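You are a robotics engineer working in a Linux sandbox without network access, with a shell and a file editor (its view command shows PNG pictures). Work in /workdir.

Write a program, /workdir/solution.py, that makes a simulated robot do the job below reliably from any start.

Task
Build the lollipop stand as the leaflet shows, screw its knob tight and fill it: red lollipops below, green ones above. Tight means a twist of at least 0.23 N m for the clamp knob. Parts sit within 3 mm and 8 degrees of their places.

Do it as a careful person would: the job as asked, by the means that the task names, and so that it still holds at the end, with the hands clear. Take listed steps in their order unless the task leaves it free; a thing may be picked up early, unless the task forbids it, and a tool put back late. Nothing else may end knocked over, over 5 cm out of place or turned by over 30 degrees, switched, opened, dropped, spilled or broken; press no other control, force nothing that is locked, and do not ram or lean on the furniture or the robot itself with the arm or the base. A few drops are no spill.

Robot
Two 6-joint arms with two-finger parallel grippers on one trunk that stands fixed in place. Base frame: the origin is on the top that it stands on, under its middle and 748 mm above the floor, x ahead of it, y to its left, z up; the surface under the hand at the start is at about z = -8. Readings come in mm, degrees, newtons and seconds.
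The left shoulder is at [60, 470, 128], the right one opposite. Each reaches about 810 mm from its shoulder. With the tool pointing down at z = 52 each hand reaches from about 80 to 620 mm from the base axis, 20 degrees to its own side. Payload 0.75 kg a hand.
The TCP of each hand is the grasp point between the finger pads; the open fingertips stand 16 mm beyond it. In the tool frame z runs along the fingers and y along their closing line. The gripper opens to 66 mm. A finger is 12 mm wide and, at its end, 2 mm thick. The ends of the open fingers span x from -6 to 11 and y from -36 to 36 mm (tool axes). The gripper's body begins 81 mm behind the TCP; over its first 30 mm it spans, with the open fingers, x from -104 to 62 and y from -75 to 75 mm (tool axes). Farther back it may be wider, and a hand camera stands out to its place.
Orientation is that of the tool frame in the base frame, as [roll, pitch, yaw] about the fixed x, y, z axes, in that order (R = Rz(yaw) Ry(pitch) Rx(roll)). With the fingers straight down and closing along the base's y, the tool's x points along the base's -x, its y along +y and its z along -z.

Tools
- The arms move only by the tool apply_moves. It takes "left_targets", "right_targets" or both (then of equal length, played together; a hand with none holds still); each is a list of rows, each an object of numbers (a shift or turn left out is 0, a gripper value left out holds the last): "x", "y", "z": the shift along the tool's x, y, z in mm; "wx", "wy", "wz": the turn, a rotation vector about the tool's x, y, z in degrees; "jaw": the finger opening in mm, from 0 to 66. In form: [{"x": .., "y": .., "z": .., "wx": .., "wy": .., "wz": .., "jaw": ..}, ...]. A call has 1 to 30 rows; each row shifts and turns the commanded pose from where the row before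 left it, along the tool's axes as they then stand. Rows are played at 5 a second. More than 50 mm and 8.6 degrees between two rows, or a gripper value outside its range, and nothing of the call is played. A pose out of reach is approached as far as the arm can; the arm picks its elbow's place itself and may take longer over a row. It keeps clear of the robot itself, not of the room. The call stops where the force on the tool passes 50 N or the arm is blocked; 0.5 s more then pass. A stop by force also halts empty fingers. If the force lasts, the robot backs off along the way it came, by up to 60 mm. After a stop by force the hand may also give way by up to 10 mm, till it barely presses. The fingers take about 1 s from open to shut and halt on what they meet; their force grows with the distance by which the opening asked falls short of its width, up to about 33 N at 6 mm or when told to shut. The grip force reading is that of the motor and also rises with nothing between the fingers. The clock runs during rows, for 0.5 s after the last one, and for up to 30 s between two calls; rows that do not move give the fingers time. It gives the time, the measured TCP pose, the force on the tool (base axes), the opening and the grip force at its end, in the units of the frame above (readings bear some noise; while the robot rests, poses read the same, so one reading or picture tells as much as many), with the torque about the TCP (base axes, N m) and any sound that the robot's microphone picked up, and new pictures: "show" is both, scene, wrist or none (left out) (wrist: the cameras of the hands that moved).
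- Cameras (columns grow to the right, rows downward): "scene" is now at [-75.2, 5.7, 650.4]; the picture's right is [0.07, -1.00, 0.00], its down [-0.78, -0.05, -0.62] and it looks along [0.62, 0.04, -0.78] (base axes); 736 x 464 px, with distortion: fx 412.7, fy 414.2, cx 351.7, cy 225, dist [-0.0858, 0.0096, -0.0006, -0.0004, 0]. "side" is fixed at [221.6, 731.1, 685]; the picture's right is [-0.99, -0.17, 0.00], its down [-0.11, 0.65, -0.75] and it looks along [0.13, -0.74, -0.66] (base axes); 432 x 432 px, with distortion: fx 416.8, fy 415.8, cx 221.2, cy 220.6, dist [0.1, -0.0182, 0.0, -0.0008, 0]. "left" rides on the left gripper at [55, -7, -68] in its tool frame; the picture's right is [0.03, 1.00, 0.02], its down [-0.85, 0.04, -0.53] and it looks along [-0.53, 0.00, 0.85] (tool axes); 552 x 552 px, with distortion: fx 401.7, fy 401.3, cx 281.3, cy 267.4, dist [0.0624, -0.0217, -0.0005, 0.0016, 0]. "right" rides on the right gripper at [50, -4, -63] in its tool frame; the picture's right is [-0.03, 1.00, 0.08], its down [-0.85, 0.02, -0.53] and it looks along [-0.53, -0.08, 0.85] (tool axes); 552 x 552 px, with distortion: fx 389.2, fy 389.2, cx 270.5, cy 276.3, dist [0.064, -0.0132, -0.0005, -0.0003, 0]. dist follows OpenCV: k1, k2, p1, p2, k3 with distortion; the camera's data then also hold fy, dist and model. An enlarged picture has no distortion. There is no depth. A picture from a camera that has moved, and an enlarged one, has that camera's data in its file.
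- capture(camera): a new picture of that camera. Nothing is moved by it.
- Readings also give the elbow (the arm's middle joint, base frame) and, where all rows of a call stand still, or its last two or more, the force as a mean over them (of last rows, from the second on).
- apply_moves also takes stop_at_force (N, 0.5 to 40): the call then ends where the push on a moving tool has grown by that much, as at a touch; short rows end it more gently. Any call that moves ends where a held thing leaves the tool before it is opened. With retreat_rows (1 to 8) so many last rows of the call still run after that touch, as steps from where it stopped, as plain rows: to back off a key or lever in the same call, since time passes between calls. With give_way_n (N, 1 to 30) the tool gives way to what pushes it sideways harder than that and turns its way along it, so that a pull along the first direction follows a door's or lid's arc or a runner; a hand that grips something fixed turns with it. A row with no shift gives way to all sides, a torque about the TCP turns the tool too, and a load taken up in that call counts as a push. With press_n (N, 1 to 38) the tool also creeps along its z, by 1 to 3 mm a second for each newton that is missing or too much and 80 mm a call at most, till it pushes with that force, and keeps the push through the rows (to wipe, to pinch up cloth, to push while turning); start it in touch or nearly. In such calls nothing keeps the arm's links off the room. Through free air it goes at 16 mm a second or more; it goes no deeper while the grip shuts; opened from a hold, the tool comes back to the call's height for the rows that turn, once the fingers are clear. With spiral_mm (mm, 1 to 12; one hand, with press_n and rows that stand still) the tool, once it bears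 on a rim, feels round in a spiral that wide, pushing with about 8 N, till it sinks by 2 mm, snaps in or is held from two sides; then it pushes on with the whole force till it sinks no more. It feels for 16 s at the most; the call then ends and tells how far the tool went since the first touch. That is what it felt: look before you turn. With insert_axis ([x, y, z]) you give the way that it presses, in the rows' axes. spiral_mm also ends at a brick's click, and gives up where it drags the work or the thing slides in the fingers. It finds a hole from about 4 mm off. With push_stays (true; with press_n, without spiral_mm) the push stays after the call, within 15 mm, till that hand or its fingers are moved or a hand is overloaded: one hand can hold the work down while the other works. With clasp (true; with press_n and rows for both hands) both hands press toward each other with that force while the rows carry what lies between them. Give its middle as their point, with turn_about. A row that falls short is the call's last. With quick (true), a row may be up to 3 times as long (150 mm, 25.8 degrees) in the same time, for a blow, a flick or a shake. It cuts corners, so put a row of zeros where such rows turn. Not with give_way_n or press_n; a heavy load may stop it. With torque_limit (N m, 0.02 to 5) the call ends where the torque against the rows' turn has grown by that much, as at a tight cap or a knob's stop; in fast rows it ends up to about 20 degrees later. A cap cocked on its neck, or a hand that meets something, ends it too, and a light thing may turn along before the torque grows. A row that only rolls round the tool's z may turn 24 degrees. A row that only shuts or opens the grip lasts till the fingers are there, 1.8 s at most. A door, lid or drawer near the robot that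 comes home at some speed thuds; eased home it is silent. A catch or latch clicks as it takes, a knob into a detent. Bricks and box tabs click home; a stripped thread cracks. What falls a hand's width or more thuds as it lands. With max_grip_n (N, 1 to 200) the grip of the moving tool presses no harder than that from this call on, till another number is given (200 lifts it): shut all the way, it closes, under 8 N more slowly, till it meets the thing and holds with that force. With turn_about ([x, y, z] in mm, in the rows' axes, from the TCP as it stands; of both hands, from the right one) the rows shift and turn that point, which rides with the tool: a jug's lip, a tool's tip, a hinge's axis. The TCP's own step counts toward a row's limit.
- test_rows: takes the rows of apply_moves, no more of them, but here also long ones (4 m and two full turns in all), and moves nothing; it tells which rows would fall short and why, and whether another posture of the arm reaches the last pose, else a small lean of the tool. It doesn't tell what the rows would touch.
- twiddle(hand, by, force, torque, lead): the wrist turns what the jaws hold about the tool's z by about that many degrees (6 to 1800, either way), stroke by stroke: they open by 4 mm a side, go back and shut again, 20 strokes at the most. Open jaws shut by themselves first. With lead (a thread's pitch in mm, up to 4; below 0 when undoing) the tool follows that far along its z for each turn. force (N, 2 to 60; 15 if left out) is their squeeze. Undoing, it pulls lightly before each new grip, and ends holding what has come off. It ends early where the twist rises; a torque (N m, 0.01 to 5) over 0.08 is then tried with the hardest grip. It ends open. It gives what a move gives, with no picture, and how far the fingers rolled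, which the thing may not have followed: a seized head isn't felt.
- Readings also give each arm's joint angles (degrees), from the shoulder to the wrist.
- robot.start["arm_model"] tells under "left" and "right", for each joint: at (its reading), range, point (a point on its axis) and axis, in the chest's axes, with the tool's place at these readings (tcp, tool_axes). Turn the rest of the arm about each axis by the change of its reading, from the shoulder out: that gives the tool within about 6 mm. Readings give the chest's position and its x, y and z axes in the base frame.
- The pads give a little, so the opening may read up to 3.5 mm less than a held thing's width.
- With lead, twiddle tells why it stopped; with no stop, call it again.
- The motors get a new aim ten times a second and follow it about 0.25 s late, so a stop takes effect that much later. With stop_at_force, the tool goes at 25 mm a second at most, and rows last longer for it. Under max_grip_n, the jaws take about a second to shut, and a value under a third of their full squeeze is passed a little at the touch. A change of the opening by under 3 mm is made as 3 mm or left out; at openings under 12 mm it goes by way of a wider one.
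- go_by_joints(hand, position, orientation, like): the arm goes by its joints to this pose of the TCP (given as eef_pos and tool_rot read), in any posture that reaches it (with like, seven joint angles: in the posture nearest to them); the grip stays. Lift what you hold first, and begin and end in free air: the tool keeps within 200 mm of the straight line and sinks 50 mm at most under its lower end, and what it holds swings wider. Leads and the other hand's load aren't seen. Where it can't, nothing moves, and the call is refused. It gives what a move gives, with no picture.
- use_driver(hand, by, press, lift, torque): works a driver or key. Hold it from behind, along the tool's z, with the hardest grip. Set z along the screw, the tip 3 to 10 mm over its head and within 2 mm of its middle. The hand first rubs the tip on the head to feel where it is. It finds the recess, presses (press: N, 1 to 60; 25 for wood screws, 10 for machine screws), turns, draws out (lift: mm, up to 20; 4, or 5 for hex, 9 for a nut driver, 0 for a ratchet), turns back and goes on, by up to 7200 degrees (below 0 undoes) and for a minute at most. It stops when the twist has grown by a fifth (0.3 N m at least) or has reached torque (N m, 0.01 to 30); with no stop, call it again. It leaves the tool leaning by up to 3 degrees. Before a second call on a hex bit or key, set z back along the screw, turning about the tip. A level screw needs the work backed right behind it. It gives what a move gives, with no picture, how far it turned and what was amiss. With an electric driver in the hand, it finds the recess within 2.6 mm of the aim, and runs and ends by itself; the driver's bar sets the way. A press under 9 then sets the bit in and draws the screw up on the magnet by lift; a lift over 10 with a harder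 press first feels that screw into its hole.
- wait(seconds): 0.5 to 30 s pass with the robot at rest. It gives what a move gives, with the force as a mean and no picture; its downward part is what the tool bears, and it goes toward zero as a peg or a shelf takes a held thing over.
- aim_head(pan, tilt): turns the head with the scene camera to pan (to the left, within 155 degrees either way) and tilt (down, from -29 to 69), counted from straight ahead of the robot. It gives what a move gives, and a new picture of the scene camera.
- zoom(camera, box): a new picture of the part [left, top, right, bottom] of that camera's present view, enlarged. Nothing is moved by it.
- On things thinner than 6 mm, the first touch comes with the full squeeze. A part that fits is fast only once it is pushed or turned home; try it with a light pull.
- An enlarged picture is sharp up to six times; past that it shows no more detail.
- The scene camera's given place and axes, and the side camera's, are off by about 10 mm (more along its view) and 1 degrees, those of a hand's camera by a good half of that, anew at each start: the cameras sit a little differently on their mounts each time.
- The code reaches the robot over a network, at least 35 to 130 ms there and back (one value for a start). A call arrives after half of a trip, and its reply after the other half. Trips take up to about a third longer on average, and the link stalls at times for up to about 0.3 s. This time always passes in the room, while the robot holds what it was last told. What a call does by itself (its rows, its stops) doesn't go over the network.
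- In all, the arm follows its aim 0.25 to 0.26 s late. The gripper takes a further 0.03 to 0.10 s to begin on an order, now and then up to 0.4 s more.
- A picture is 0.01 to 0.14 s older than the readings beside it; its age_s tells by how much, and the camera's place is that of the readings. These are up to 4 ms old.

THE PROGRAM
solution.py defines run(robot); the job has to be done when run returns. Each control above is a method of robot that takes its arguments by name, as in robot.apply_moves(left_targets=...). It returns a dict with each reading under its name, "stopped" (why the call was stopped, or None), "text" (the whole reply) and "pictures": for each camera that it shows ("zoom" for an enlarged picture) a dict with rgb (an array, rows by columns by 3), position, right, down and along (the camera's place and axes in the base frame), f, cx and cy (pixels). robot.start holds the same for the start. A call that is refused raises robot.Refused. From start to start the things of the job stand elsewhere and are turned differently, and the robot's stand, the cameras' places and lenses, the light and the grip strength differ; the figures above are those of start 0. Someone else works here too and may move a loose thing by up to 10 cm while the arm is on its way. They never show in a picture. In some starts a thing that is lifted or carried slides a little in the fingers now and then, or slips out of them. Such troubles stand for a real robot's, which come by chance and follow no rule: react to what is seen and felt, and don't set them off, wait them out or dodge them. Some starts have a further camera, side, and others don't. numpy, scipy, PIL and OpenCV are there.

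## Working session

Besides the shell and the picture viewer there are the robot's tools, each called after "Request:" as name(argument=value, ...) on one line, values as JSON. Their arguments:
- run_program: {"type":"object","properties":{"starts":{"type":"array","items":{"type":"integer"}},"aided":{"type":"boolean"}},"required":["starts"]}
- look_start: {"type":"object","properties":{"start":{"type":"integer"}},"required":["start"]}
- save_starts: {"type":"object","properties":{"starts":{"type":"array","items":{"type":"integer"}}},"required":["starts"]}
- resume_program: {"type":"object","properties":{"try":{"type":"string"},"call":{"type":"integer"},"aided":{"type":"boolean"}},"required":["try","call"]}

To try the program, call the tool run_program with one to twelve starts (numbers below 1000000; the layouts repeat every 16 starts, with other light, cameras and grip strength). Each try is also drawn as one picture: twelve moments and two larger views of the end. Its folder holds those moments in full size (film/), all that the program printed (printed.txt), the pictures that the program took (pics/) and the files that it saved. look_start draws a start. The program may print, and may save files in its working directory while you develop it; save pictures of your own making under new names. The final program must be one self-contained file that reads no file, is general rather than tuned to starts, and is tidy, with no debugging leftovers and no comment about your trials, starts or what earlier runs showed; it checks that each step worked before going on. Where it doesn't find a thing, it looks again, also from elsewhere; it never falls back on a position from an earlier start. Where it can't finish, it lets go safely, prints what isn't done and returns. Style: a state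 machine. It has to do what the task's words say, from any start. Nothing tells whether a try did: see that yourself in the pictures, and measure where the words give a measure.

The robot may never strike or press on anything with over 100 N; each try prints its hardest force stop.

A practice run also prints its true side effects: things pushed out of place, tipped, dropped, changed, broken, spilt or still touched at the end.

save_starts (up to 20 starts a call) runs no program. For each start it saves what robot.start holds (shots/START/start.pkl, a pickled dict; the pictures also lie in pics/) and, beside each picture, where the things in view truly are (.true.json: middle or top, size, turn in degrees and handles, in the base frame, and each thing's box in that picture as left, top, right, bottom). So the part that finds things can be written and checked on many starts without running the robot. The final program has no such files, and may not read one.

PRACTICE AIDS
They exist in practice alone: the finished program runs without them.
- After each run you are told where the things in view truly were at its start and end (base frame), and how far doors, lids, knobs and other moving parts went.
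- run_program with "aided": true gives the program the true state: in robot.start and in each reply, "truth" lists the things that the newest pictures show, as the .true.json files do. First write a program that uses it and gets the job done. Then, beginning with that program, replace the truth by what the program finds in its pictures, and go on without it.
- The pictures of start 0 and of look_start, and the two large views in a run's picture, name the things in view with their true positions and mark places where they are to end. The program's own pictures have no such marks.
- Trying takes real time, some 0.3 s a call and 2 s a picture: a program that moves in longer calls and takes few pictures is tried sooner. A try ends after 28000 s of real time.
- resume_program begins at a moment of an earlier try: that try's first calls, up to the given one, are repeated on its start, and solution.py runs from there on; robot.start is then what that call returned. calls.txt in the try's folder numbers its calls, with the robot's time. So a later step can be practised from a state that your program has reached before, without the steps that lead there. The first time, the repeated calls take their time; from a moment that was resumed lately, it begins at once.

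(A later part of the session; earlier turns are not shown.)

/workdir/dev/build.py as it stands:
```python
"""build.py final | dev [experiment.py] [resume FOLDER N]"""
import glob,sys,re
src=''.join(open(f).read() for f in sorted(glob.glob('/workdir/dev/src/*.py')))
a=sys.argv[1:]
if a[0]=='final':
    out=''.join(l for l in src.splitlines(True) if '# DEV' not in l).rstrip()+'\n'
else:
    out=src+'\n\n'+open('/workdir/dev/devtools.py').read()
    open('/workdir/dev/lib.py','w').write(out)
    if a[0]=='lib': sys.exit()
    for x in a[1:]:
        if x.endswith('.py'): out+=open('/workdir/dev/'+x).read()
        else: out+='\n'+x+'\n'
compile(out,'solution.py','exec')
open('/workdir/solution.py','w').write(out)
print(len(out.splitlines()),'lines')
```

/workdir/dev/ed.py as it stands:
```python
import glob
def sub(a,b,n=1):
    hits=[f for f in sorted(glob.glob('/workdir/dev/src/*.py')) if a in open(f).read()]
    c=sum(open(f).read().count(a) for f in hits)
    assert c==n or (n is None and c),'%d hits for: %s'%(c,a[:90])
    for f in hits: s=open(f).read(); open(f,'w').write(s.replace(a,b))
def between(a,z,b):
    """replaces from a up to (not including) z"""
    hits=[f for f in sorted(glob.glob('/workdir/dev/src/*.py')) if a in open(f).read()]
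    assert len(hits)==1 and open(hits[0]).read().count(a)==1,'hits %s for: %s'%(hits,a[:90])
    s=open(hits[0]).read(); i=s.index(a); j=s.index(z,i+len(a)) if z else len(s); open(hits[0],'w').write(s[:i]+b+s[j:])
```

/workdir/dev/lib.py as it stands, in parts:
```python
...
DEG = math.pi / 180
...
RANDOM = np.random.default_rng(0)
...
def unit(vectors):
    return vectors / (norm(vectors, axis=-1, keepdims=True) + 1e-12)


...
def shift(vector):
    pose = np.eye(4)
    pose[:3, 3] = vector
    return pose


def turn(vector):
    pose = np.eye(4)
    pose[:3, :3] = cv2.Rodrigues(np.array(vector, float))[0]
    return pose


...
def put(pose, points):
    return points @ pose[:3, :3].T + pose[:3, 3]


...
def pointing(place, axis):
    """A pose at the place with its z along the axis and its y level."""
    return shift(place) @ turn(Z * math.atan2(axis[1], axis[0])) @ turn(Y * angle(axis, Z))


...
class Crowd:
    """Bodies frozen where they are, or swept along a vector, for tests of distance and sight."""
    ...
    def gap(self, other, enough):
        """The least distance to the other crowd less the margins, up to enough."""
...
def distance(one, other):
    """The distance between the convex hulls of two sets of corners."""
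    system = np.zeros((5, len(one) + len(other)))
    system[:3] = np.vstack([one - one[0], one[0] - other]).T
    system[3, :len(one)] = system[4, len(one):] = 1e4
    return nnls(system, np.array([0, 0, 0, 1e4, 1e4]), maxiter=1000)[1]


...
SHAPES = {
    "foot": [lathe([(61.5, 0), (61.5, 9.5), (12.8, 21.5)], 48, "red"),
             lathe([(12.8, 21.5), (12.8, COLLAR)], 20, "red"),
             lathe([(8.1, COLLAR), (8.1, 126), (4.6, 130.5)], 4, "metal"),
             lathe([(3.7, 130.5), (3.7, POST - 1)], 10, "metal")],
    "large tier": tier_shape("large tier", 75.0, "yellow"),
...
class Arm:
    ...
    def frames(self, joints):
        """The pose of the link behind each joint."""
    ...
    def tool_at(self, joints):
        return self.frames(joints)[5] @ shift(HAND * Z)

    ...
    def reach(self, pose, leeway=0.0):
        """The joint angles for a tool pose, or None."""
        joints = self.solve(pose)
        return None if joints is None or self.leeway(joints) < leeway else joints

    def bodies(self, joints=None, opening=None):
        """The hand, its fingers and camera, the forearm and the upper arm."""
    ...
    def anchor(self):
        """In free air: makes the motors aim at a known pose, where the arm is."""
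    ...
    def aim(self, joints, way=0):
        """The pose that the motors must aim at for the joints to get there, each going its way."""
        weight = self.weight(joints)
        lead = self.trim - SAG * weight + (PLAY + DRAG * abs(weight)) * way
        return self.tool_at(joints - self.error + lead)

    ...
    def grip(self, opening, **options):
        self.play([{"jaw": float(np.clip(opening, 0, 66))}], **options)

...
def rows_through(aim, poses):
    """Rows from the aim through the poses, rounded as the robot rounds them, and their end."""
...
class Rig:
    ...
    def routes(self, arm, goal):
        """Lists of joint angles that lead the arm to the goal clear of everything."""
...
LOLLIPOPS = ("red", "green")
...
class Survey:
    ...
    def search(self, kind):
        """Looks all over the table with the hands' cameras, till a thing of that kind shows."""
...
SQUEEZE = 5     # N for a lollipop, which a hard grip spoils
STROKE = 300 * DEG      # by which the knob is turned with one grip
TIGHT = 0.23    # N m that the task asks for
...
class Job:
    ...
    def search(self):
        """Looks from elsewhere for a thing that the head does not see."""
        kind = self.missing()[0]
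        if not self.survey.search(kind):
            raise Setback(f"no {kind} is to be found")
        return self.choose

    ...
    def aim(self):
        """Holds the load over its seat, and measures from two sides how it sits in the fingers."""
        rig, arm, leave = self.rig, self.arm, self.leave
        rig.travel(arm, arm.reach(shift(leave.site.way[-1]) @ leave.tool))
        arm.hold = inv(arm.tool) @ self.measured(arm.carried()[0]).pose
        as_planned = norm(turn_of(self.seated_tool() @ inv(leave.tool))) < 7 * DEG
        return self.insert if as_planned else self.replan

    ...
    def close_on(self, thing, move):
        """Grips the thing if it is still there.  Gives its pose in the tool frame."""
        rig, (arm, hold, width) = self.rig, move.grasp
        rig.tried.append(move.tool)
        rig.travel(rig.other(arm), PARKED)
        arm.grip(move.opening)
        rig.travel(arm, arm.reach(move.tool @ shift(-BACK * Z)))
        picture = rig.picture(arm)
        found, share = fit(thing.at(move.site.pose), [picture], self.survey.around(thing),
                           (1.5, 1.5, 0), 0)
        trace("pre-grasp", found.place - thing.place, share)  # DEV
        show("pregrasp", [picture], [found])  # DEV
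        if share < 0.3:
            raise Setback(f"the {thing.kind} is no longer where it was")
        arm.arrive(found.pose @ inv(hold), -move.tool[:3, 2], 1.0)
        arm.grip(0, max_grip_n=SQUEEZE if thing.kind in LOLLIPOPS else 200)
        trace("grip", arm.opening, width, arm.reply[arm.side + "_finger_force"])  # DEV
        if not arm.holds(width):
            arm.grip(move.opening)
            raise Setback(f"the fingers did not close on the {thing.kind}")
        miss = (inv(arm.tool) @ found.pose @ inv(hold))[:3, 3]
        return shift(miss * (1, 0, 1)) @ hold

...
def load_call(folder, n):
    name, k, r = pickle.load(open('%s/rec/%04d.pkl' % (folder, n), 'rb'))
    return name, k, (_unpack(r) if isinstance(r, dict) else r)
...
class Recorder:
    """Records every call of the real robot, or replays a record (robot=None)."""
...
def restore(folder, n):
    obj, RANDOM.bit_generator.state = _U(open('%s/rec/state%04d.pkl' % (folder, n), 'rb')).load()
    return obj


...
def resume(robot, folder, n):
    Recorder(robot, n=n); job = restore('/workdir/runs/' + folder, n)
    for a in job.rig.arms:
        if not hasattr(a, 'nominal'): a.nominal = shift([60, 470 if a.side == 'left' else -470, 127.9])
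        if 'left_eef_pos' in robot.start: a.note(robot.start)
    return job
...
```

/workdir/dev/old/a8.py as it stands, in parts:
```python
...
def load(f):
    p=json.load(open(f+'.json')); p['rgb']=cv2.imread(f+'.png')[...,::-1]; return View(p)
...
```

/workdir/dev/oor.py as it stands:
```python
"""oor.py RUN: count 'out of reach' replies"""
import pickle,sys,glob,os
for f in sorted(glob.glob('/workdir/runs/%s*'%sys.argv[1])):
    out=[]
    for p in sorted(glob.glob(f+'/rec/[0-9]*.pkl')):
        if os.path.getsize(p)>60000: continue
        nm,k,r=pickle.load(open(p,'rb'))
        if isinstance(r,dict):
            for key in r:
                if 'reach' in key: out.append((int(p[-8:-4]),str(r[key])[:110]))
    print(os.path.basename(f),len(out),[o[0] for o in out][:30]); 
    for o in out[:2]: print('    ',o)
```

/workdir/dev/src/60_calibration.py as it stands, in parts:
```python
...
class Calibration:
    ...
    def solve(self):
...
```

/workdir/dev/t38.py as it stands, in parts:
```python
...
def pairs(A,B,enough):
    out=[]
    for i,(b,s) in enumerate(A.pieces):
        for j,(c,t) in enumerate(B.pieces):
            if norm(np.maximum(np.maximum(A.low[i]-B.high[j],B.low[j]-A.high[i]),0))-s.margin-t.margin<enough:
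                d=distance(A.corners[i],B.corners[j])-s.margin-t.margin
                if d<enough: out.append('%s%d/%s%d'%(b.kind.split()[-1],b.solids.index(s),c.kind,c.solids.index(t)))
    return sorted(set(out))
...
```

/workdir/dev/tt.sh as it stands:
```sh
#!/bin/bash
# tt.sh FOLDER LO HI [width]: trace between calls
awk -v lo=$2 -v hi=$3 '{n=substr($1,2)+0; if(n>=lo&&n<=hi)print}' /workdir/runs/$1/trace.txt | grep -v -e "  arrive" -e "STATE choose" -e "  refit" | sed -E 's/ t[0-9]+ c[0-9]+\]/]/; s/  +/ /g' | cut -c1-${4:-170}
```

```bash
cd /workdir/dev && cat res.sh; grep -h oracle ../runs/025_*/trace.txt | cut -c1-260 | head -8; grep -c oracle ../runs/025_*/trace.txt; cat > x1.py <<'EOF'
def run(robot):
    job = resume(robot, '025_start138', 109); rig = job.rig; rig.things = []
    for s in SHAPES['room'][2:4]: s.margin = 0
    SHAPES['mount'][2].margin = 0
    out = []
    for a in rig.arms: a.anchor()
    while len(out) < 700:
        pole = len(out) < 450
        arm = rig.arms[RANDOM.integers(2)] if pole else rig.arms[1]
        h = RANDOM.uniform(-75, 75) * DEG
        c = np.array([math.cos(h), math.sin(h), 0]) * RANDOM.uniform(55, 75) + 3 * Z if pole else np.array([60, -470, 3]) + (np.array([115, RANDOM.uniform(-20, 115), 0]) if RANDOM.random() < .6 else np.array([RANDOM.uniform(0, 115), 115, 0]))
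        z = unit(RANDOM.normal(size=3)); z[2] = -abs(z[2])
        tool = pointing(c, z) @ turn(Z * RANDOM.uniform(0, 6.3)) @ shift(-10 * Z)
        q, q0 = arm.reach(tool, 2 * DEG), arm.reach(tool @ shift(-55 * Z), 2 * DEG)
        if q is None or q0 is None: continue
        B = Crowd(arm.bodies(q, 30)[2:5])
        if B.gap(Crowd(rig.room), 30) < (1 if pole else -3.9) or B.gap(Crowd([rig.table]), 3) < 1 or B.gap(Crowd(rig.room[1:]), 30) > 28 or Crowd(arm.bodies(q, 30)[:4]).gap(Crowd(arm.bodies(q)[5:]), 3) < 1: continue
        arm.opening = 30
        path = next(rig.routes(arm, q0), None)
        if path is None: continue
        path = path + [q]
        lengths = np.cumsum([0, *norm(np.diff(path, axis=0), axis=1)])
        st = np.array([np.interp(np.linspace(0, lengths[-1], 30), lengths, col) for col in np.transpose(path)]).T
        rows, _ = rows_through(arm.command, [arm.aim(j) for j in st])
        r = job.robot.test_rows(**{arm.side + "_targets": rows})
        out.append((arm.side, q, arm.solve(arm.aim(q)), r['text']))
    pickle.dump(out, open('oracle.pkl', 'wb'))
    print(sum('fall short' in o[3] for o in out))
EOF
python3 build.py dev x1.py
```

```text
#!/bin/bash
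# res.sh FOLDER N [code]
cd /workdir/dev; python3 build.py dev "def run(robot):
    job = resume(robot, '$1', $2)
    $3
    job.run()"
../runs/025_start1/trace.txt:0
../runs/025_start105/trace.txt:0
../runs/025_start115/trace.txt:0
../runs/025_start12/trace.txt:0
../runs/025_start138/trace.txt:0
../runs/025_start14/trace.txt:0
../runs/025_start2/trace.txt:0
../runs/025_start8/trace.txt:0
2377 lines
```

Request:
resume_program(try="025_start138", call=109, aided=true)

```text
start 138: the program ran to its end; ended at 176 s after 702 calls; force stops 0; side effects: none; picture: runs/027_start138/film.png
truly, at the start (base frame, mm): large tier middle [157.0, 194.0, 12.0], turned -167.0 degrees; small tier middle [238.0, -236.0, 12.0], turned 73.0 degrees; spacer sleeve middle [368.0, -375.0, 19.0], turned -90.0 degrees; red lollipop middle [375.0, 25.0, 6.0], turned 157.0 degrees; green lollipop middle [471.0, 211.0, 6.0], turned 104.0 degrees; green lollipop middle [407.0, 32.0, 6.0], turned -20.0 degrees; red lollipop middle [298.0, 109.0, 6.0], turned -141.0 degrees; green lollipop middle [414.0, -110.0, 6.0], turned -69.0 degrees; red lollipop middle [262.0, -387.0, 6.0], turned 95.0 degrees; green lollipop middle [110.0, -314.0, 6.0], turned 64.0 degrees; red lollipop middle [47.0, -40.0, 6.0], turned 165.0 degrees; clamp knob middle [434.0, -209.0, 12.0], turned 117.0 degrees; lollipop holder middle [353.0, -174.0, 16.0], turned -77.0 degrees; lollipop stand foot middle [271.0, 14.0, 77.0], turned -104.0 degrees; lollipop holder middle [381.0, 230.0, 16.0], turned -58.0 degrees; leaflet middle [617.0, 65.0, 123.0], turned -92.0 degrees
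truly, at the end (base frame, mm): large tier middle [157.0, 194.0, 12.0], turned -167.0 degrees; small tier middle [238.0, -236.0, 12.0], turned 73.0 degrees; spacer sleeve middle [368.0, -375.0, 19.0], turned -90.0 degrees; red lollipop middle [375.0, 25.0, 6.0], turned 157.0 degrees; green lollipop middle [471.0, 211.0, 6.0], turned 104.0 degrees; green lollipop middle [407.0, 32.0, 6.0], turned -20.0 degrees; red lollipop middle [298.0, 109.0, 6.0], turned -141.0 degrees; green lollipop middle [414.0, -110.0, 6.0], turned -69.0 degrees; red lollipop middle [262.0, -387.0, 6.0], turned 95.0 degrees; green lollipop middle [110.0, -314.0, 6.0], turned 64.0 degrees; red lollipop middle [47.0, -40.0, 6.0], turned 165.0 degrees; clamp knob middle [434.0, -209.0, 12.0], turned 117.0 degrees; lollipop holder middle [381.0, 230.0, 16.0], turned -58.0 degrees
489
```

```bash
cd /workdir/dev && cat > t41.py <<'EOF'
import lib,re
from lib import *
O=pickle.load(open('/workdir/runs/027_start138/oracle.pkl','rb'))
f='/workdir/runs/025_start138'; R=lib.Recorder(None,f,109); rig=lib.restore(f,109).rig
if __name__=='__main__':
  for o in O[:3]+O[460:463]: print(o[3][-420:].split('head pan')[-1]); print()
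  for s in SHAPES['room'][2:4]: s.margin=0
  SHAPES['mount'][2].margin=0
  for name,sl in (('pole',slice(0,450)),('mount',slice(450,700))):
    g=[];bad=[]
    for side,q,qa,t in O[sl]:
        arm=rig.arms[side=='right']; g.append(Crowd(arm.bodies(q,30)[2:5]).gap(Crowd(rig.room[1:]),40)); bad.append('fall short' in t)
    g=np.array(g);bad=np.array(bad)
    print(name,[(lo,int(bad[(g>=lo)&(g<lo+4)].sum()),int(((g>=lo)&(g<lo+4)).sum())) for lo in range(-4,28,4)])
EOF
python3 t41.py
```

```text
right hand would fall short: row 30 (row 30: the arm would meet the robot's body; short by 14.0 mm and 0.0 degrees; no clear posture reaches the last pose from here; it does with the tool turned by [22.0, -20.0, -4.0] degrees about the base axes)

left hand would fall short: row 29, 30 (row 29: the arm would meet the robot's body; short by 17.0 mm and 0.0 degrees; no clear posture reaches the last pose from here)

every row is in reach

right hand would fall short: row 29, 30 (row 29: the arm would meet the robot's body; short by 17.0 mm and 0.0 degrees; no clear posture reaches the last pose from here; it does with the tool turned by [-27.0, -7.0, -11.0] degrees about the base axes)

right hand would fall short: row 25, 26, 27, 28, 29, 30 (row 25: the arm would meet the robot's body; short by 13.0 mm and 5.0 degrees; no clear posture reaches the last pose from here)

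right hand would fall short: row 26, 27, 28, 29, 30 (row 26: the arm would meet the robot's body; short by 7.0 mm and 2.0 degrees; no clear posture reaches the last pose from here)

pole [(-4, 0, 0), (0, 38, 52), (4, 51, 71), (8, 40, 69), (12, 51, 83), (16, 39, 62), (20, 46, 61), (24, 32, 52)]
mount [(-4, 91, 93), (0, 17, 24), (4, 16, 22), (8, 17, 24), (12, 12, 22), (16, 17, 24), (20, 12, 20), (24, 10, 21)]
```

```bash
cd /workdir/dev && cat > t42.py <<'EOF'
from t41 import *
for name,sl in (('pole',slice(0,450)),('mount',slice(450,700))):
    F=[];bad=[];why=Counter();first=Counter()
    for side,q,qa,t in O[sl]:
        arm=rig.arms[side=='right']; B=arm.bodies(qa+arm.error*0,30); A=Crowd(B[:5]); W=Crowd([rig.room[1],rig.room[2+(side=='right')],B[5]])
        names=['%s%d/%s%d'%(b.kind,b.solids.index(s),c.kind,c.solids.index(u)) for b,s in A.pieces for c,u in W.pieces]
        F.append([distance(a,b) for a in A.corners for b in W.corners]); m=re.search(r'fall short: row ([\d, ]+) \(row \d+: ([^;]*)',t)
        bad.append(bool(m) and '30' in m[1])
        if m: why[m[2],'30' in m[1]]+=1; first[int(m[1].split(',')[0])//5*5]+=1
    F=np.array(F);bad=np.array(bad); print(name,bad.sum(),len(bad),why,first)
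    lo=F[~bad].min(0); left=bad.copy()
    for _ in range(6):
        ex=((F<lo-1e-6)&left[:,None]).sum(0); k=ex.argmax(); print('  ',names[k],'min ok %.1f'%lo[k],np.sort(F[~bad,k])[:5],'explains',ex[k]); left&=~(F[:,k]<lo[k]-1e-6)
    print('  left',left.sum())
EOF
python3 t42.py
```

```text
pole 297 450 Counter({("the arm would meet the robot's body", True): 297}) Counter({25: 182, 30: 115})
   left finger1/room1 min ok 6.9 [ 6.91  8.42  9.83  9.9  10.19] explains 64
   hand0/room3 min ok 9.6 [ 9.63  9.9  13.86 14.65 16.4 ] explains 34
   right finger1/room1 min ok 3.5 [ 3.54  6.2   7.98 10.32 11.31] explains 15
   right finger1/room5 min ok 643.9 [643.86 644.25 644.68 645.06 647.57] explains 9
   left finger0/room3 min ok 15.8 [15.77 17.14 17.88 17.93 18.06] explains 8
   right finger0/room2 min ok 2.9 [2.88 4.44 4.98 5.7  5.97] explains 5
  left 162
mount 192 250 Counter({("the arm would meet the robot's body", True): 192}) Counter({25: 146, 30: 26, 20: 20})
   hand0/upper arm0 min ok 67.5 [67.46 72.62 75.47 75.82 76.03] explains 115
   right finger1/mount2 min ok 34.3 [34.34 36.83 39.76 40.48 40.72] explains 28
   left finger1/mount2 min ok 35.9 [35.94 40.02 40.25 42.06 42.21] explains 17
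   hand0/mount2 min ok 18.6 [18.6  25.07 29.3  33.38 33.63] explains 4
   hand1/mount2 min ok 51.6 [51.63 52.55 53.83 54.21 55.21] explains 3
   left finger0/mount1 min ok 3.7 [3.66 3.72 6.27 7.19 7.23] explains 2
  left 23
```

```bash
cd /workdir/dev && cat > t43.py <<'EOF'
from t41 import *
G=np.array([(x,y,z) for x in range(-100,81,15) for y in range(-75,76,15) for z in range(-200,21,15)],float)
def seg(P,a,b):
    t=np.clip((P-a)@(b-a)/((b-a)@(b-a)+1e-9),0,1); return norm(P-a-t[...,None]*(b-a),axis=-1)
for name,sl in (('pole',slice(0,450)),('mount',slice(450,700))):
    P=[];bad=[];UA=[]
    for side,q,qa,t in O[sl]:
        arm=rig.arms[side=='right']; arm.shoulder=arm.nominal; P.append(put(arm.tool_at(qa),G)); bad.append('fall short' in t); UA.append(arm.frames(qa)[1])
    P=np.array(P);bad=np.array(bad)
    if name=='pole': S=[((x,0,z),(x,0,z)) for x in range(-40,11,10) for z in range(-20,200,20)]+[((x,0,0),(x+k,0,600)) for x in(-20,-10,0,10) for k in (0,-40,-80,-120)]
    else: S=[((x,-470,z),(x,-470,z)) for x in range(20,81,10) for z in range(-20,200,20)]+[((x,-470,0),(x,-470,130)) for x in(20,40,60,80)]
    F=np.stack([seg(P,np.array(a,float),np.array(b,float)).astype(np.float32) for a,b in S],-1).reshape(len(P),-1)
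    lo=np.sort(F[~bad],0)[1]; left=bad.copy(); print(name,bad.sum())
    for _ in range(6):
        ex=((F<lo-1e-6)&left[:,None]).sum(0); k=ex.argmax(); print('  ',G[k//len(S)],S[k%len(S)],'min ok %.1f'%lo[k],'explains',ex[k]); left&=~(F[:,k]<lo[k]-1e-6)
    print('  left',left.sum())
EOF
python3 t43.py
```

```text
pole 297
   [ 5. 45. 10.] ((0, 0, 40), (0, 0, 40)) min ok 63.5 explains 162
   [  5. -45.  -5.] ((10, 0, 40), (10, 0, 40)) min ok 57.8 explains 125
   [-55. -75. -20.] ((0, 0, 60), (0, 0, 60)) min ok 41.8 explains 4
   [  5.  45. -35.] ((10, 0, 0), (10, 0, 600)) min ok 60.5 explains 4
   [  5. -30.  -5.] ((0, 0, 40), (0, 0, 40)) min ok 62.5 explains 2
   [-100.  -75. -200.] ((-40, 0, -20), (-40, 0, -20)) min ok 272.6 explains 0
  left 0
mount 192
   [ -10.    0. -140.] ((70, -470, 80), (70, -470, 80)) min ok 184.7 explains 119
   [  5. -75. -65.] ((70, -470, 120), (70, -470, 120)) min ok 130.6 explains 40
   [ -10.   30. -110.] ((70, -470, 80), (70, -470, 80)) min ok 166.4 explains 29
   [  5.  15. -50.] ((70, -470, 0), (70, -470, 0)) min ok 145.9 explains 3
   [-100.  -45. -200.] ((50, -470, 20), (50, -470, 20)) min ok 237.8 explains 1
   [-100.  -75. -200.] ((20, -470, -20), (20, -470, -20)) min ok 266.1 explains 0
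  left 0
```

```bash
cd /workdir/dev && sed -i 's/B=arm.bodies(qa+arm.error\*0,30)/arm.shoulder=arm.nominal; rig.room[2+(side=="right")].pose=arm.nominal; B=arm.bodies(qa,66)/' t42.py && python3 t42.py
```

```text
pole 297 450 Counter({("the arm would meet the robot's body", True): 297}) Counter({25: 182, 30: 115})
   left finger1/room2 min ok 13.4 [13.39 13.54 14.03 15.18 15.19] explains 98
   right finger1/room2 min ok 11.4 [11.45 11.96 15.2  15.84 16.76] explains 61
   left finger1/room1 min ok 10.0 [10.02 11.26 12.72 13.12 15.03] explains 20
   right finger1/room5 min ok 628.7 [628.67 628.84 630.3  632.56 632.73] explains 15
   right finger1/room1 min ok 6.4 [ 6.41 13.01 13.98 15.46 15.85] explains 11
   right finger0/room2 min ok 1.0 [1.03 5.68 8.18 8.41 9.74] explains 6
  left 86
mount 192 250 Counter({("the arm would meet the robot's body", True): 192}) Counter({25: 146, 30: 26, 20: 20})
   hand0/upper arm0 min ok 67.5 [67.46 72.62 75.47 75.82 76.03] explains 115
   right finger1/mount2 min ok 32.4 [32.36 32.78 33.76 37.28 39.06] explains 30
   left finger1/mount2 min ok 33.6 [33.62 37.67 39.74 39.77 40.73] explains 25
   hand1/mount2 min ok 54.5 [54.46 56.33 57.97 58.34 59.34] explains 6
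   right finger0/mount1 min ok 3.9 [3.92 7.54 7.98 9.47 9.75] explains 2
   forearm0/mount1 min ok 227.1 [227.06 227.18 227.34 228.31 231.76] explains 2
  left 12
```

```bash
cd /workdir/dev && cat > x1.py <<'EOF'
def run(robot):
    job = resume(robot, '025_start138', 109); rig = job.rig; rig.things = []
    O = pickle.load(open('/workdir/runs/027_start138/oracle.pkl', 'rb'))
    for a in rig.arms: a.anchor()
    def ask(o, n, **jaw):
        arm = rig.arms[o[0] == 'right']; q = o[1]; q0 = arm.solve(arm.tool_at(q) @ shift(-55 * Z))
        rows, _ = rows_through(arm.command, [arm.aim(j) for j in [*np.linspace(arm.joints, q0, n)[1:], q]])
        return job.robot.test_rows(**{arm.side + "_targets": [dict(r, **jaw) for r in rows]})['text']
    out = {}
    out['jaw'] = [ask(o, 6, jaw=14) for o in O[::7]]
    out['jump'] = [ask(o, 1) for o in O[::7]]
    for a in rig.arms: a.grip(14)
    out['14'] = [ask(o, 6) for o in O]
    for a in rig.arms: a.grip(34)
    out['34'] = [ask(o, 6) for o in O[::7]]
    out['old'] = [o[3] for o in O[::7]]; out['14s'] = out['14'][::7]
    pickle.dump(out, open('oracle.pkl', 'wb'))
    for k, v in out.items(): print('%4s' % k, ''.join('x' if 'fall short' in t else '.' for t in v)[:100], sum('fall short' in t for t in v))
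EOF
python3 build.py dev x1.py
```

```text
2367 lines
```

Request:
resume_program(try="025_start138", call=109, aided=true)

```text
start 138: the program ran to its end; ended at 173 s after 1006 calls; force stops 0; side effects: none; picture: runs/028_start138/film.png
truly, at the start (base frame, mm): large tier middle [157.0, 194.0, 12.0], turned -167.0 degrees; small tier middle [238.0, -236.0, 12.0], turned 73.0 degrees; spacer sleeve middle [368.0, -375.0, 19.0], turned -90.0 degrees; red lollipop middle [375.0, 25.0, 6.0], turned 157.0 degrees; green lollipop middle [471.0, 211.0, 6.0], turned 104.0 degrees; green lollipop middle [407.0, 32.0, 6.0], turned -20.0 degrees; red lollipop middle [298.0, 109.0, 6.0], turned -141.0 degrees; green lollipop middle [414.0, -110.0, 6.0], turned -69.0 degrees; red lollipop middle [262.0, -387.0, 6.0], turned 95.0 degrees; green lollipop middle [110.0, -314.0, 6.0], turned 64.0 degrees; red lollipop middle [47.0, -40.0, 6.0], turned 165.0 degrees; clamp knob middle [434.0, -209.0, 12.0], turned 117.0 degrees; lollipop holder middle [353.0, -174.0, 16.0], turned -77.0 degrees; lollipop stand foot middle [271.0, 14.0, 77.0], turned -104.0 degrees; lollipop holder middle [381.0, 230.0, 16.0], turned -58.0 degrees; leaflet middle [617.0, 65.0, 123.0], turned -92.0 degrees
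truly, at the end (base frame, mm): large tier middle [157.0, 194.0, 12.0], turned -167.0 degrees; small tier middle [238.0, -236.0, 12.0], turned 73.0 degrees; spacer sleeve middle [368.0, -375.0, 19.0], turned -90.0 degrees; red lollipop middle [375.0, 25.0, 6.0], turned 157.0 degrees; green lollipop middle [471.0, 211.0, 6.0], turned 104.0 degrees; green lollipop middle [407.0, 32.0, 6.0], turned -20.0 degrees; red lollipop middle [298.0, 109.0, 6.0], turned -141.0 degrees; green lollipop middle [414.0, -110.0, 6.0], turned -69.0 degrees; red lollipop middle [262.0, -387.0, 6.0], turned 95.0 degrees; green lollipop middle [110.0, -314.0, 6.0], turned 64.0 degrees; red lollipop middle [47.0, -40.0, 6.0], turned 165.0 degrees; clamp knob middle [434.0, -209.0, 12.0], turned 117.0 degrees; lollipop holder middle [381.0, 230.0, 16.0], turned -58.0 degrees
 jaw x.x.x.xx..x.x.x.xxxxxx.x.xxxxxxxx...x.x.x.xx.xxxxx.xxx..xxxx.x..x.xxxxxxx...xx..xxxxxxxxxxxxxx.xxxxx 70
jump x.xxx..x..xxxxx.xxxxx..x.xxxxxxxx.x.x.xxx.xx.xxxxx.xxx.xxx.x.x..xxxxxxxxxx..xx..xxxxxxxxxxxxxx.xxxxx 75
  14 xx.xxx..x...xx.x....x...x.x.x.x..x..xxx.x......x......xx..x...x..x.x..x..x.xx.x.xx.xxxxx.x...x...... 288
  34 x.x.xx.x..x.x.x.xxxxx..x.x.xxxxxx...x.x.x.xx.xxxxx.xxx....xx.x..x.xxxxxxx...x...xxxxxxxxxxxxx...xxxx 63
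 old x.x.x.xx..x...x.xxxxx..x.xxxxxxxx...x...x.xx.xxxxx.xxx..xxxx.x..x.xxxxxxx...xx..xxxxxxxxxxxxxx.xxxxx 67
 14s x...x.....x.x...xxx.x..x.....xxxx...x...x.xx...xx...x......x......xxxxxxx...x...xxxxxx.xxxx.x....xxx 43
```

```bash
cd /workdir/dev && cat > t42.py <<'EOF'
from t41 import *
N=pickle.load(open('/workdir/runs/028_start138/oracle.pkl','rb'))
for name,sl in (('pole',slice(0,450)),('mount',slice(450,700))):
  F=[];bad=[]
  for op,T in ((14,N['14']),(66,[o[3] for o in O])):
    for (side,q,qa,_),t in list(zip(O,T))[sl]:
        arm=rig.arms[side=='right']; arm.shoulder=arm.nominal; rig.room[2+(side=="right")].pose=arm.nominal; B=arm.bodies(qa,op); A=Crowd(B[:5]); W=Crowd([rig.room[1],rig.room[2+(side=='right')],B[5]])
        names=['%s%d/%s%d'%(b.kind,b.solids.index(s),c.kind,c.solids.index(u)) for b,s in A.pieces[2:] for c,u in W.pieces]
        D=np.array([[min(distance(a,b),90) for b in W.corners] for a in A.corners]); D[2:4]=np.minimum(D[:2],D[2:4]); F.append(D[2:].ravel()); m=re.search(r'fall short: row ([\d, ]+) \(row \d+: ([^;]*)',t)
        bad.append(bool(m) and m[1].split(', ')[-1]==('6' if op==14 else '30'))
  F=np.array(F);bad=np.array(bad); print(name,bad.sum(),len(bad),bad[:len(bad)//2].sum())
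  lo=F[~bad].min(0); left=bad.copy()
  for _ in range(7):
        ex=((F<lo-1e-6)&left[:,None]).sum(0); k=ex.argmax(); print('  ',names[k],'min ok %.1f'%lo[k],np.sort(F[~bad,k])[:8].round(),'explains',ex[k]); left&=~(F[:,k]<lo[k]-1e-6)
  print('  left',left.sum(),left[:len(bad)//2].sum())
  for i in np.nonzero(left[:len(bad)//2])[0][:14]: print('     ',[(names[k],round(F[i,k])) for k in np.argsort(F[i]-lo+100*(F[i]>89))[:4]])
EOF
python3 t42.py | sed "s/right //g; s/'//g"
```

```text
pole 464 900 167
   finger1/room2 min ok 11.4 [11. 12. 12. 13. 14. 14. 14. 14.] explains 171
   finger1/room1 min ok 6.4 [ 6.  7.  8.  9.  9.  9. 10. 10.] explains 52
   finger0/room3 min ok 11.3 [11. 12. 14. 14. 15. 15. 16. 16.] explains 5
   camera0/room2 min ok 11.8 [12. 12. 16. 16. 19. 19. 19. 19.] explains 3
   finger1/room3 min ok 10.7 [11. 11. 11. 11. 12. 13. 13. 14.] explains 2
   hand0/room3 min ok 7.0 [7. 7. 8. 8. 9. 9. 9. 9.] explains 2
   hand2/room3 min ok 4.0 [4. 4. 8. 8. 8. 8. 8. 9.] explains 1
  left 228 108
      [(forearm0/upper arm1, 0), (forearm0/upper arm0, 0), (finger0/room1, 4), (finger0/room0, 10)]
      [(finger0/room1, 0), (forearm0/upper arm0, 0), (forearm0/upper arm1, 0), (finger0/room2, 0)]
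      [(finger0/room1, 0), (forearm0/upper arm0, 0), (forearm0/upper arm1, 0), (finger0/room0, 2)]
      [(forearm0/upper arm1, 0), (finger0/room1, 2), (forearm0/upper arm0, 9), (finger0/room0, 9)]
      [(forearm0/upper arm1, 0), (forearm0/upper arm0, 6), (finger0/room1, 7), (finger1/room1, 16)]
      [(finger0/room1, 0), (forearm0/upper arm0, 0), (forearm0/upper arm1, 0), (finger1/room2, 12)]
      [(finger0/room1, 0), (forearm0/upper arm0, 0), (forearm0/upper arm1, 0), (finger1/room2, 12)]
      [(forearm0/upper arm1, 0), (forearm0/upper arm0, 1), (finger0/room1, 5), (finger1/room1, 18)]
      [(forearm0/upper arm1, 0), (forearm0/upper arm0, 2), (finger0/room1, 6), (finger1/room1, 20)]
      [(forearm0/upper arm1, 0), (finger0/room1, 2), (forearm0/upper arm0, 5), (finger0/room0, 7)]
      [(finger0/room1, 0), (forearm0/upper arm0, 0), (forearm0/upper arm1, 0), (finger0/room0, 3)]
      [(forearm0/upper arm1, 0), (forearm0/upper arm0, 0), (finger0/room1, 0), (finger1/room2, 14)]
      [(finger0/room1, 0), (forearm0/upper arm0, 0), (forearm0/upper arm1, 0), (finger0/room0, 4)]
      [(forearm0/upper arm1, 0), (forearm0/upper arm0, 0), (finger0/room1, 4), (finger0/room0, 5)]
mount 313 500 121
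   finger1/mount2 min ok 29.2 [29. 31. 32. 32. 32. 32. 33. 33.] explains 209
   hand1/upper arm0 min ok 85.4 [85. 86. 86. 87. 88. 88. 88. 89.] explains 27
   hand0/mount1 min ok 35.5 [35. 35. 39. 39. 46. 48. 48. 50.] explains 4
   hand0/upper arm0 min ok 51.4 [51. 52. 54. 54. 55. 56. 57. 57.] explains 4
   finger0/mount2 min ok 30.5 [31. 31. 31. 33. 33. 34. 34. 34.] explains 3
   finger1/mount0 min ok 10.4 [10. 12. 13. 14. 14. 16. 18. 18.] explains 2
   camera0/mount2 min ok 6.5 [ 7.  8.  8. 13. 13. 14. 14. 14.] explains 2
  left 62 36
      [(forearm1/mount2, 70), (forearm1/upper arm0, 69), (forearm0/upper arm1, 0), (forearm0/upper arm0, 0)]
      [(forearm0/upper arm1, 0), (forearm0/upper arm0, 0), (finger0/mount2, 32), (finger1/mount2, 32)]
      [(forearm0/upper arm1, 0), (forearm0/upper arm0, 0), (hand0/upper arm0, 54), (hand0/mount2, 11)]
      [(forearm0/upper arm1, 0), (forearm0/upper arm0, 0), (finger0/mount2, 32), (finger1/mount0, 12)]
      [(forearm0/upper arm1, 0), (forearm0/upper arm0, 0), (finger0/mount0, 2), (finger1/mount2, 34)]
      [(forearm0/upper arm1, 0), (forearm0/upper arm0, 0), (forearm1/mount2, 89), (camera0/mount2, 15)]
      [(forearm0/upper arm1, 0), (forearm0/upper arm0, 0), (finger1/mount2, 33), (finger0/mount2, 36)]
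      [(forearm0/upper arm1, 0), (forearm0/upper arm0, 0), (hand1/upper arm0, 86), (hand1/mount2, 45)]
      [(forearm0/upper arm1, 0), (forearm0/upper arm0, 0), (forearm1/mount2, 84), (forearm1/upper arm0, 82)]
      [(forearm0/upper arm1, 0), (forearm0/upper arm0, 0), (finger0/mount0, 5), (hand1/mount1, 80)]
      [(forearm0/upper arm1, 0), (forearm0/upper arm0, 0), (camera0/mount0, 36), (camera0/mount1, 32)]
      [(forearm0/upper arm1, 0), (forearm0/upper arm0, 0), (hand0/upper arm0, 57), (hand1/mount2, 50)]
      [(forearm0/upper arm1, 0), (forearm0/upper arm0, 0), (camera0/mount2, 7), (camera0/upper arm0, 49)]
      [(forearm0/upper arm1, 0), (forearm0/upper arm0, 0), (hand0/mount0, 42), (finger1/mount1, 20)]
```

```bash
cd /workdir/dev && python3 - <<'EOF'
import pickle,re,collections
N=pickle.load(open('/workdir/runs/028_start138/oracle.pkl','rb'))
print(sorted(collections.Counter(round(float(m[1])) for t in N['14'] if (m:=re.search(r'short by ([\d.]+) mm',t))).items())[:25])
EOF
./tt.sh 025_start115 1050 1105 230 | grep -v "head \|view \|stand "| head -30; python3 oor.py 025
```

```text
[(3, 8), (4, 6), (5, 23), (6, 18), (7, 14), (8, 5), (9, 4), (10, 10), (11, 10), (12, 11), (13, 8), (14, 7), (15, 9), (16, 9), (17, 7), (18, 9), (19, 6), (20, 10), (21, 9), (22, 11), (23, 7), (24, 7), (25, 5), (26, 5), (27, 2)]
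[1055] STATE inspect
[1064] inspect red [ 185.09 -415.62 4.24] [-0.38 0.45 0.62] [-0.12 -0.98 0.15] 0.76 -78.65 3 0.67
[1064] STATE plan
[1064] plan red takes 1 direct inf tried 1.75 ('right', (0.49), array([ 185., -416., 4.]), array([-0.29, -0.21, -0.94])) ('right', (0.0), array([ 181., -196., 5.]), array([ 0.19, 0.17, -0.97])) axis [0.99 0. 0.1 ] width 3.34 way [
[1064] STATE pick
[1071] pre-grasp [ 0.05 -0.83 0. ] 0.70
[1074] grip 2.90 3.34 7.10
[1075] STATE lay
[1081] STATE look
[1090] find red [ 178.1 -195.77 3.32] [0.74 0.66 0.14] 0.75
[1090] STATE inspect
[1099] inspect red [ 177.75 -195.54 4.59] [-0.35 0.23 1.27] [0.74 0.66 0.15] 0.54 34.20 3 0.69
[1099] STATE plan
[1099] plan red takes 1 direct 0.16 tried 0 ('right', (0.16), array([ 178., -196., 5.]), array([-0.57, -0.25, -0.78])) ('right', (0.0), array([226., -36., 102.]), array([-0.14, 0.7 , -0.7 ])) axis [ 0.64 -0.31 -0.7 ] width 23.56 w
[1099] STATE pick
025_start1 201 [19, 22, 25, 28, 31, 34, 37, 40, 43, 46, 49, 52, 55, 58, 61, 63, 66, 69, 72, 75, 78, 81, 84, 87, 90, 93, 96, 99, 102, 105]
     (19, '')
     (22, '')
025_start105 157 [17, 20, 23, 26, 29, 32, 35, 38, 41, 44, 47, 50, 53, 56, 59, 62, 65, 68, 71, 74, 77, 80, 83, 86, 89, 92, 96, 100, 103, 106]
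     (17, '')
     (20, '')
025_start115 246 [19, 22, 25, 28, 31, 34, 37, 40, 43, 46, 49, 52, 55, 58, 62, 64, 67, 70, 73, 76, 79, 82, 85, 88, 91, 94, 97, 100, 103, 107]
     (19, '')
     (22, '')
025_start12 189 [17, 20, 23, 26, 29, 32, 35, 38, 41, 44, 47, 50, 53, 56, 59, 61, 64, 67, 70, 73, 76, 79, 82, 85, 88, 92, 95, 98, 101, 104]
     (17, '')
     (20, '')
025_start138 109 [19, 22, 26, 29, 32, 35, 38, 41, 44, 47, 50, 53, 56, 59, 62, 64, 67, 70, 73, 76, 79, 82, 85, 88, 91, 94, 97, 100, 103, 106]
     (19, '')
     (22, '')
025_start14 227 [17, 20, 23, 26, 29, 32, 35, 38, 41, 44, 47, 50, 53, 57, 60, 63, 66, 69, 72, 75, 78, 81, 85, 89, 92, 95, 98, 101, 104, 107]
     (17, '')
     (20, '')
025_start2 189 [19, 22, 25, 28, 31, 34, 37, 40, 43, 46, 50, 53, 56, 59, 62, 64, 67, 70, 73, 76, 79, 82, 85, 88, 91, 94, 98, 101, 104, 107]
     (19, '')
     (22, '')
025_start8 205 [17, 20, 23, 26, 29, 32, 35, 38, 41, 44, 47, 50, 54, 57, 60, 63, 66, 69, 72, 75, 78, 81, 84, 87, 91, 94, 97, 101, 105, 108]
     (17, '')
     (20, '')
```

```bash
cd /workdir/dev && cat > e.py <<'EOF'
from ed import *
sub("""        arm.grip(0, max_grip_n=SQUEEZE if thing.kind in LOLLIPOPS else 200)
""","""        arm.grip(PINCH if width < 6 else 0, max_grip_n=SQUEEZE if thing.kind in LOLLIPOPS else 200)
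""")
sub("""STROKE = 300 * DEG ""","""PINCH = 2.0     # opening for its stick, as shutting on a thin thing gives the full squeeze
STROKE = 300 * DEG """)
EOF
python3 e.py; cat res2.sh; ./res2.sh "[('025_start1',1020),('025_start115',1064)]" "" "def checkpoint(job):
    if job.resume=='look': job.look=lambda:None; raise SystemExit"
```

```text
#!/bin/bash
# res2.sh "[(FOLDER, N), ...]" [code]
cd /workdir/dev; python3 build.py dev "def run(robot):
    job = resume_any(robot, $1)
    $2
    job.run()
$3"
2357 lines
```

Request:
resume_program(try="025_start1", call=1020, aided=true)

```text
start 1: the program ran to its end; ended at 1525 s after 14 calls; force stops 0; side effects: ls green broken; picture: runs/029_start1/film.png
truly, at the start (base frame, mm): large tier middle [171.0, 301.0, 6.0], turned -102.0 degrees; small tier middle [156.0, -27.0, 6.0], turned 27.0 degrees; spacer sleeve middle [70.0, -274.0, 13.0], turned -40.0 degrees; red lollipop middle [71.0, 129.0, 1.0], turned 108.0 degrees; green lollipop middle [392.0, 245.0, 9.0], turned -80.0 degrees; green lollipop middle [616.0, 427.0, 1.0], turned -91.0 degrees; red lollipop middle [348.0, 68.0, 7.0], turned -147.0 degrees; green lollipop middle [602.0, 149.0, 28.0], turned 45.0 degrees; red lollipop middle [295.0, -94.0, 1.0], turned 32.0 degrees; green lollipop middle [149.0, 145.0, 1.0], turned -21.0 degrees; red lollipop middle [508.0, 4.0, 1.0], turned -4.0 degrees; clamp knob middle [292.0, -224.0, 6.0], turned 35.0 degrees; lollipop holder middle [434.0, 288.0, 11.0], turned -96.0 degrees; lollipop holder middle [375.0, -108.0, 14.0], turned -92.0 degrees
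truly, at the end (base frame, mm): large tier middle [296.0, 107.0, 44.0], turned 91.0 degrees; small tier middle [295.0, 107.0, 110.0], turned 1.0 degrees; spacer sleeve middle [295.0, 108.0, 77.0], turned -130.0 degrees; red lollipop middle [339.0, 150.0, 76.0], turned -96.0 degrees; green lollipop middle [392.0, 247.0, 9.0], turned -80.0 degrees; green lollipop middle [616.0, 427.0, 1.0], turned -91.0 degrees; red lollipop middle [254.0, 62.0, 76.0], turned -95.0 degrees; green lollipop middle [602.0, 149.0, 28.0], turned 45.0 degrees; red lollipop middle [339.0, 63.0, 76.0], turned -150.0 degrees; green lollipop middle [329.0, 109.0, 142.0], turned -55.0 degrees; red lollipop middle [251.0, 152.0, 76.0], turned -156.0 degrees; clamp knob middle [295.0, 107.0, 136.0], turned -94.0 degrees; lollipop holder middle [434.0, 288.0, 11.0], turned -96.0 degrees; lollipop stand foot middle [295.0, 107.0, 66.0], turned -89.0 degrees; leaflet middle [645.0, 11.0, 118.0], turned -108.0 degrees; lollipop holder middle [375.0, -108.0, 14.0], turned -92.0 degrees
Setback in pick: the left arm stopped: stopped in row 1 (left hand): the held thing left the tool; the commanded pose is now the measured one
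```

```bash
cd /workdir/dev && cat ../runs/029_start1/trace.txt | cut -c1-160; cat > calls.py <<'EOF'
"""calls.py FOLDER LO HI side"""
import sys,lib
from lib import *
f='/workdir/runs/'+sys.argv[1]; s=sys.argv[4]
for m in range(int(sys.argv[2]),int(sys.argv[3])+1):
    nm,k,r=lib.load_call(f,m)
    rows=k.get(s+'_targets'); k={a:b for a,b in k.items() if 'targets' not in a}
    if isinstance(r,dict) and rows and nm=='apply_moves': print(m,len(rows),rows[0] if len(rows)==1 else '',k,r['t'],r[s+'_eef_pos'],r[s+'_force'],r[s+'_grip_width'],r[s+'_finger_force'],r['stopped'] or '',r['text'].split('head pan')[1].split('\n',1)[1:])
EOF
python3 calls.py 029_start1 1021 1033 left; python3 calls.py 025_start1 1026 1037 left;  python3 calls.py 025_start115 1072 1081 right
```

```text
[1020 t0 c1] STATE pick
[1025 t1508 c1] pre-grasp [0.25 0.16 0.  ] 0.68
[1027 t1512 c1]   arrive [-0.8  -1.33  0.18] [ 0.1   0.07 -0.19]
[1029 t1516 c1]   arrive [ 0.69  0.76 -0.26] [-0.03 -0.32  0.36]
[1031 t1519 c1]   arrive [-0.3  -0.53 -0.22] [ 0.12  0.09 -0.4 ]
[1032 t1522 c1] SETBACK the left arm stopped: stopped in row 1 (left hand): the held thing left the tool; the commanded pose is now the measured one
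[1032 t1522 c1] STATE recover
[1034 t1524 c1] STATE look
1021 1 {'jaw': 21.32189252579809} {} 1499.6 [428.9, 226.4, 111.2] [-5.8, 4.4, -0.1] 22.6 0.0  []
1023 30  {} 1506.5 [376.6, 245.8, 73.2] [9.3, -6.9, -1.2] 22.6 0.1  []
1024 2  {} 1507.6 [375.6, 246.8, 73.2] [8.1, -6.1, -0.8] 22.6 0.1  []
1026 9  {} 1510.2 [384.6, 245.5, 29.1] [0.9, -1.5, 4.0] 22.6 0.1  []
1027 7  {} 1512.2 [387.6, 248.4, 19.1] [2.1, -1.0, 4.2] 22.6 0.1  []
1028 4  {} 1513.7 [387.8, 250.0, 26.7] [4.9, -4.1, -4.5] 22.6 0.0  []
1029 6  {} 1515.5 [389.1, 250.6, 18.6] [0.9, -1.1, 4.1] 22.6 0.0  []
1030 4  {} 1517.0 [386.5, 249.2, 27.3] [4.2, -2.7, -4.2] 22.6 0.0  []
1031 6  {} 1518.8 [388.1, 249.2, 18.7] [2.1, -0.1, 3.8] 22.6 0.0  []
1032 1 {'jaw': 2.0} {'max_grip_n': 5} 1521.5 [388.3, 251.5, 17.7] [-1.5, 1.5, 1.1] 1.4 31.8 stopped in row 1 (left hand): the held thing left the tool; the commanded pose is now the measured one ['stopped in row 1 (left hand): the held thing left the tool; the commanded pose is now the measured one']
1033 1 {'jaw': 13.4} {} 1522.4 [388.9, 251.0, 17.6] [1.9, -2.2, 1.2] 13.3 0.0  []
1026 9  {} 1513.2 [384.9, 246.0, 29.1] [1.2, -1.6, 3.8] 22.6 0.1  []
1027 7  {} 1515.2 [387.5, 249.1, 18.9] [1.3, -0.6, 5.0] 22.6 0.0  []
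1028 1 {'jaw': 0.0} {'max_grip_n': 5} 1517.9 [387.1, 249.3, 17.5] [-0.9, 0.5, 1.3] 2.0 6.9  []
1029 9  {} 1520.4 [386.9, 249.4, 65.7] [0.3, 0.3, -6.4] 2.0 7.7  []
1031 10  {} 1523.2 [391.1, 242.0, 300.2] [1.0, 0.6, -4.5] 2.0 6.8  []
1032 20  {} 1527.8 [169.9, 113.5, 195.9] [0.0, -2.1, 3.9] 2.0 7.2  []
1033 8  {} 1530.1 [149.3, 171.5, 54.2] [0.1, -0.7, 1.3] 2.0 7.8  []
1034 7  {} 1532.1 [150.3, 173.7, 23.6] [-0.1, -2.2, 5.5] 2.0 6.7  []
1035 7  {} 1534.1 [152.2, 176.0, 13.3] [-0.6, -2.1, 4.2] 2.0 7.6  []
1036 1 {'jaw': 21.32189252579809} {} 1535.2 [152.9, 176.7, 12.1] [0.7, -2.7, 1.8] 20.9 0.0  []
1037 8  {} 1537.4 [151.5, 176.0, 50.0] [0.2, -0.1, -7.2] 20.9 0.0  []
1072 9  {} 1528.0 [193.5, -378.0, 22.5] [1.1, 0.4, 3.8] 14.1 0.0  []
1073 6  {} 1529.8 [192.5, -380.4, 13.7] [1.0, 1.6, 3.8] 14.1 0.2  []
1074 1 {'jaw': 0.0} {'max_grip_n': 5} 1531.6 [192.2, -381.3, 12.8] [0.9, -0.4, 3.4] 2.9 7.1  []
1075 10  {} 1534.2 [190.7, -382.1, 62.9] [0.0, 0.2, -6.6] 2.9 7.3  []
1077 26  {} 1540.0 [154.0, -217.6, 55.0] [-0.1, -2.3, 0.8] 3.2 6.5  []
1078 7  {} 1542.0 [155.7, -216.1, 23.3] [-0.1, 0.9, 5.0] 3.2 6.4  []
1079 7  {} 1544.0 [157.5, -216.4, 13.2] [-2.0, -0.5, 7.2] 3.2 6.6  []
1080 1 {'jaw': 21.337848088503257} {} 1544.9 [159.2, -216.6, 12.2] [1.4, 1.1, 4.5] 21.3 0.0  []
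1081 6  {} 1546.7 [152.8, -220.6, 30.1] [1.2, -0.5, -7.0] 21.3 0.0  []
```

```bash
cd /workdir/dev && cat > x1.py <<'EOF'
def run(robot):
    def g(side, jaw, **o):
        r = robot.apply_moves(**{side + '_targets': [{'jaw': jaw}]}, **o); return r[side + '_grip_width'], r[side + '_finger_force'], bool(r['stopped'])
    for cap in (200, 5):
        o = []
        for a in (5, 4, 3.4, 3, 2.6, 2.2, 1.8, 1.2, 0.6):
            g('right', 13); o.append((a, *g('right', a, max_grip_n=cap)))
        print('air', cap, *o)
    o = []
    for a in (5, 4, 3.4, 3, 2.6, 2.2, 1.8, 1.2, 0.6):
        g('left', 13); o.append((a, *g('left', a, max_grip_n=200)))
        if o[-1][2] > 6: break
    print('stick', *o)
EOF
python3 build.py dev x1.py
```

```text
2363 lines
```

Request:
resume_program(try="025_start1", call=1027, aided=true)

```text
start 1: the program ran to its end; ended at 1574 s after 52 calls; force stops 0; side effects: ls green broken; ls green is still touched; picture: runs/030_start1/film.png
truly, at the start (base frame, mm): large tier middle [171.0, 301.0, 6.0], turned -102.0 degrees; small tier middle [156.0, -27.0, 6.0], turned 27.0 degrees; spacer sleeve middle [70.0, -274.0, 13.0], turned -40.0 degrees; red lollipop middle [71.0, 129.0, 1.0], turned 108.0 degrees; green lollipop middle [392.0, 245.0, 9.0], turned -80.0 degrees; green lollipop middle [616.0, 427.0, 1.0], turned -91.0 degrees; red lollipop middle [348.0, 68.0, 7.0], turned -147.0 degrees; green lollipop middle [602.0, 149.0, 28.0], turned 45.0 degrees; red lollipop middle [295.0, -94.0, 1.0], turned 32.0 degrees; green lollipop middle [149.0, 145.0, 1.0], turned -21.0 degrees; red lollipop middle [508.0, 4.0, 1.0], turned -4.0 degrees; clamp knob middle [292.0, -224.0, 6.0], turned 35.0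 degrees; lollipop holder middle [434.0, 288.0, 11.0], turned -96.0 degrees; lollipop holder middle [375.0, -108.0, 14.0], turned -92.0 degrees
truly, at the end (base frame, mm): large tier middle [296.0, 107.0, 44.0], turned 91.0 degrees; small tier middle [295.0, 107.0, 110.0], turned 1.0 degrees; spacer sleeve middle [295.0, 108.0, 77.0], turned -130.0 degrees; red lollipop middle [339.0, 150.0, 76.0], turned -96.0 degrees; green lollipop middle [392.0, 246.0, 9.0], turned -80.0 degrees; green lollipop middle [616.0, 427.0, 1.0], turned -91.0 degrees; red lollipop middle [254.0, 62.0, 76.0], turned -95.0 degrees; green lollipop middle [602.0, 149.0, 28.0], turned 45.0 degrees; red lollipop middle [339.0, 63.0, 76.0], turned -150.0 degrees; green lollipop middle [329.0, 109.0, 142.0], turned -55.0 degrees; red lollipop middle [251.0, 152.0, 76.0], turned -156.0 degrees; clamp knob middle [295.0, 107.0, 136.0], turned -94.0 degrees; lollipop holder middle [434.0, 288.0, 11.0], turned -96.0 degrees; lollipop stand foot middle [295.0, 107.0, 66.0], turned -89.0 degrees; leaflet middle [645.0, 11.0, 118.0], turned -108.0 degrees; lollipop holder middle [375.0, -108.0, 14.0], turned -92.0 degrees
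air 200 (5, 4.9, 0.1, False) (4, 4.1, 0.0, False) (3.4, 4.1, 0.0, False) (3, 2.3, 0.1, False) (2.6, 2.6, 0.1, False) (2.2, 1.2, 0.0, False) (1.8, 2.3, 0.0, False) (1.2, 0.0, 23.8, False) (0.6, 0.0, 25.9, False)
air 5 (5, 4.6, 0.0, False) (4, 2.9, 0.2, False) (3.4, 3.5, 0.0, False) (3, 2.0, 0.1, False) (2.6, 4.1, 0.1, False) (2.2, 2.0, 0.1, False) (1.8, 2.6, 0.0, False) (1.2, 0.0, 7.4, False) (0.6, 0.0, 0.1, False)
stick (5, 5.5, 0.0, False) (4, 4.9, 0.1, False) (3.4, 3.8, 0.0, False) (3, 2.9, 1.1, False) (2.6, 2.6, 3.2, False) (2.2, 2.6, 3.8, False) (1.8, 2.6, 4.6, False) (1.2, 1.2, 32.7, False)
```

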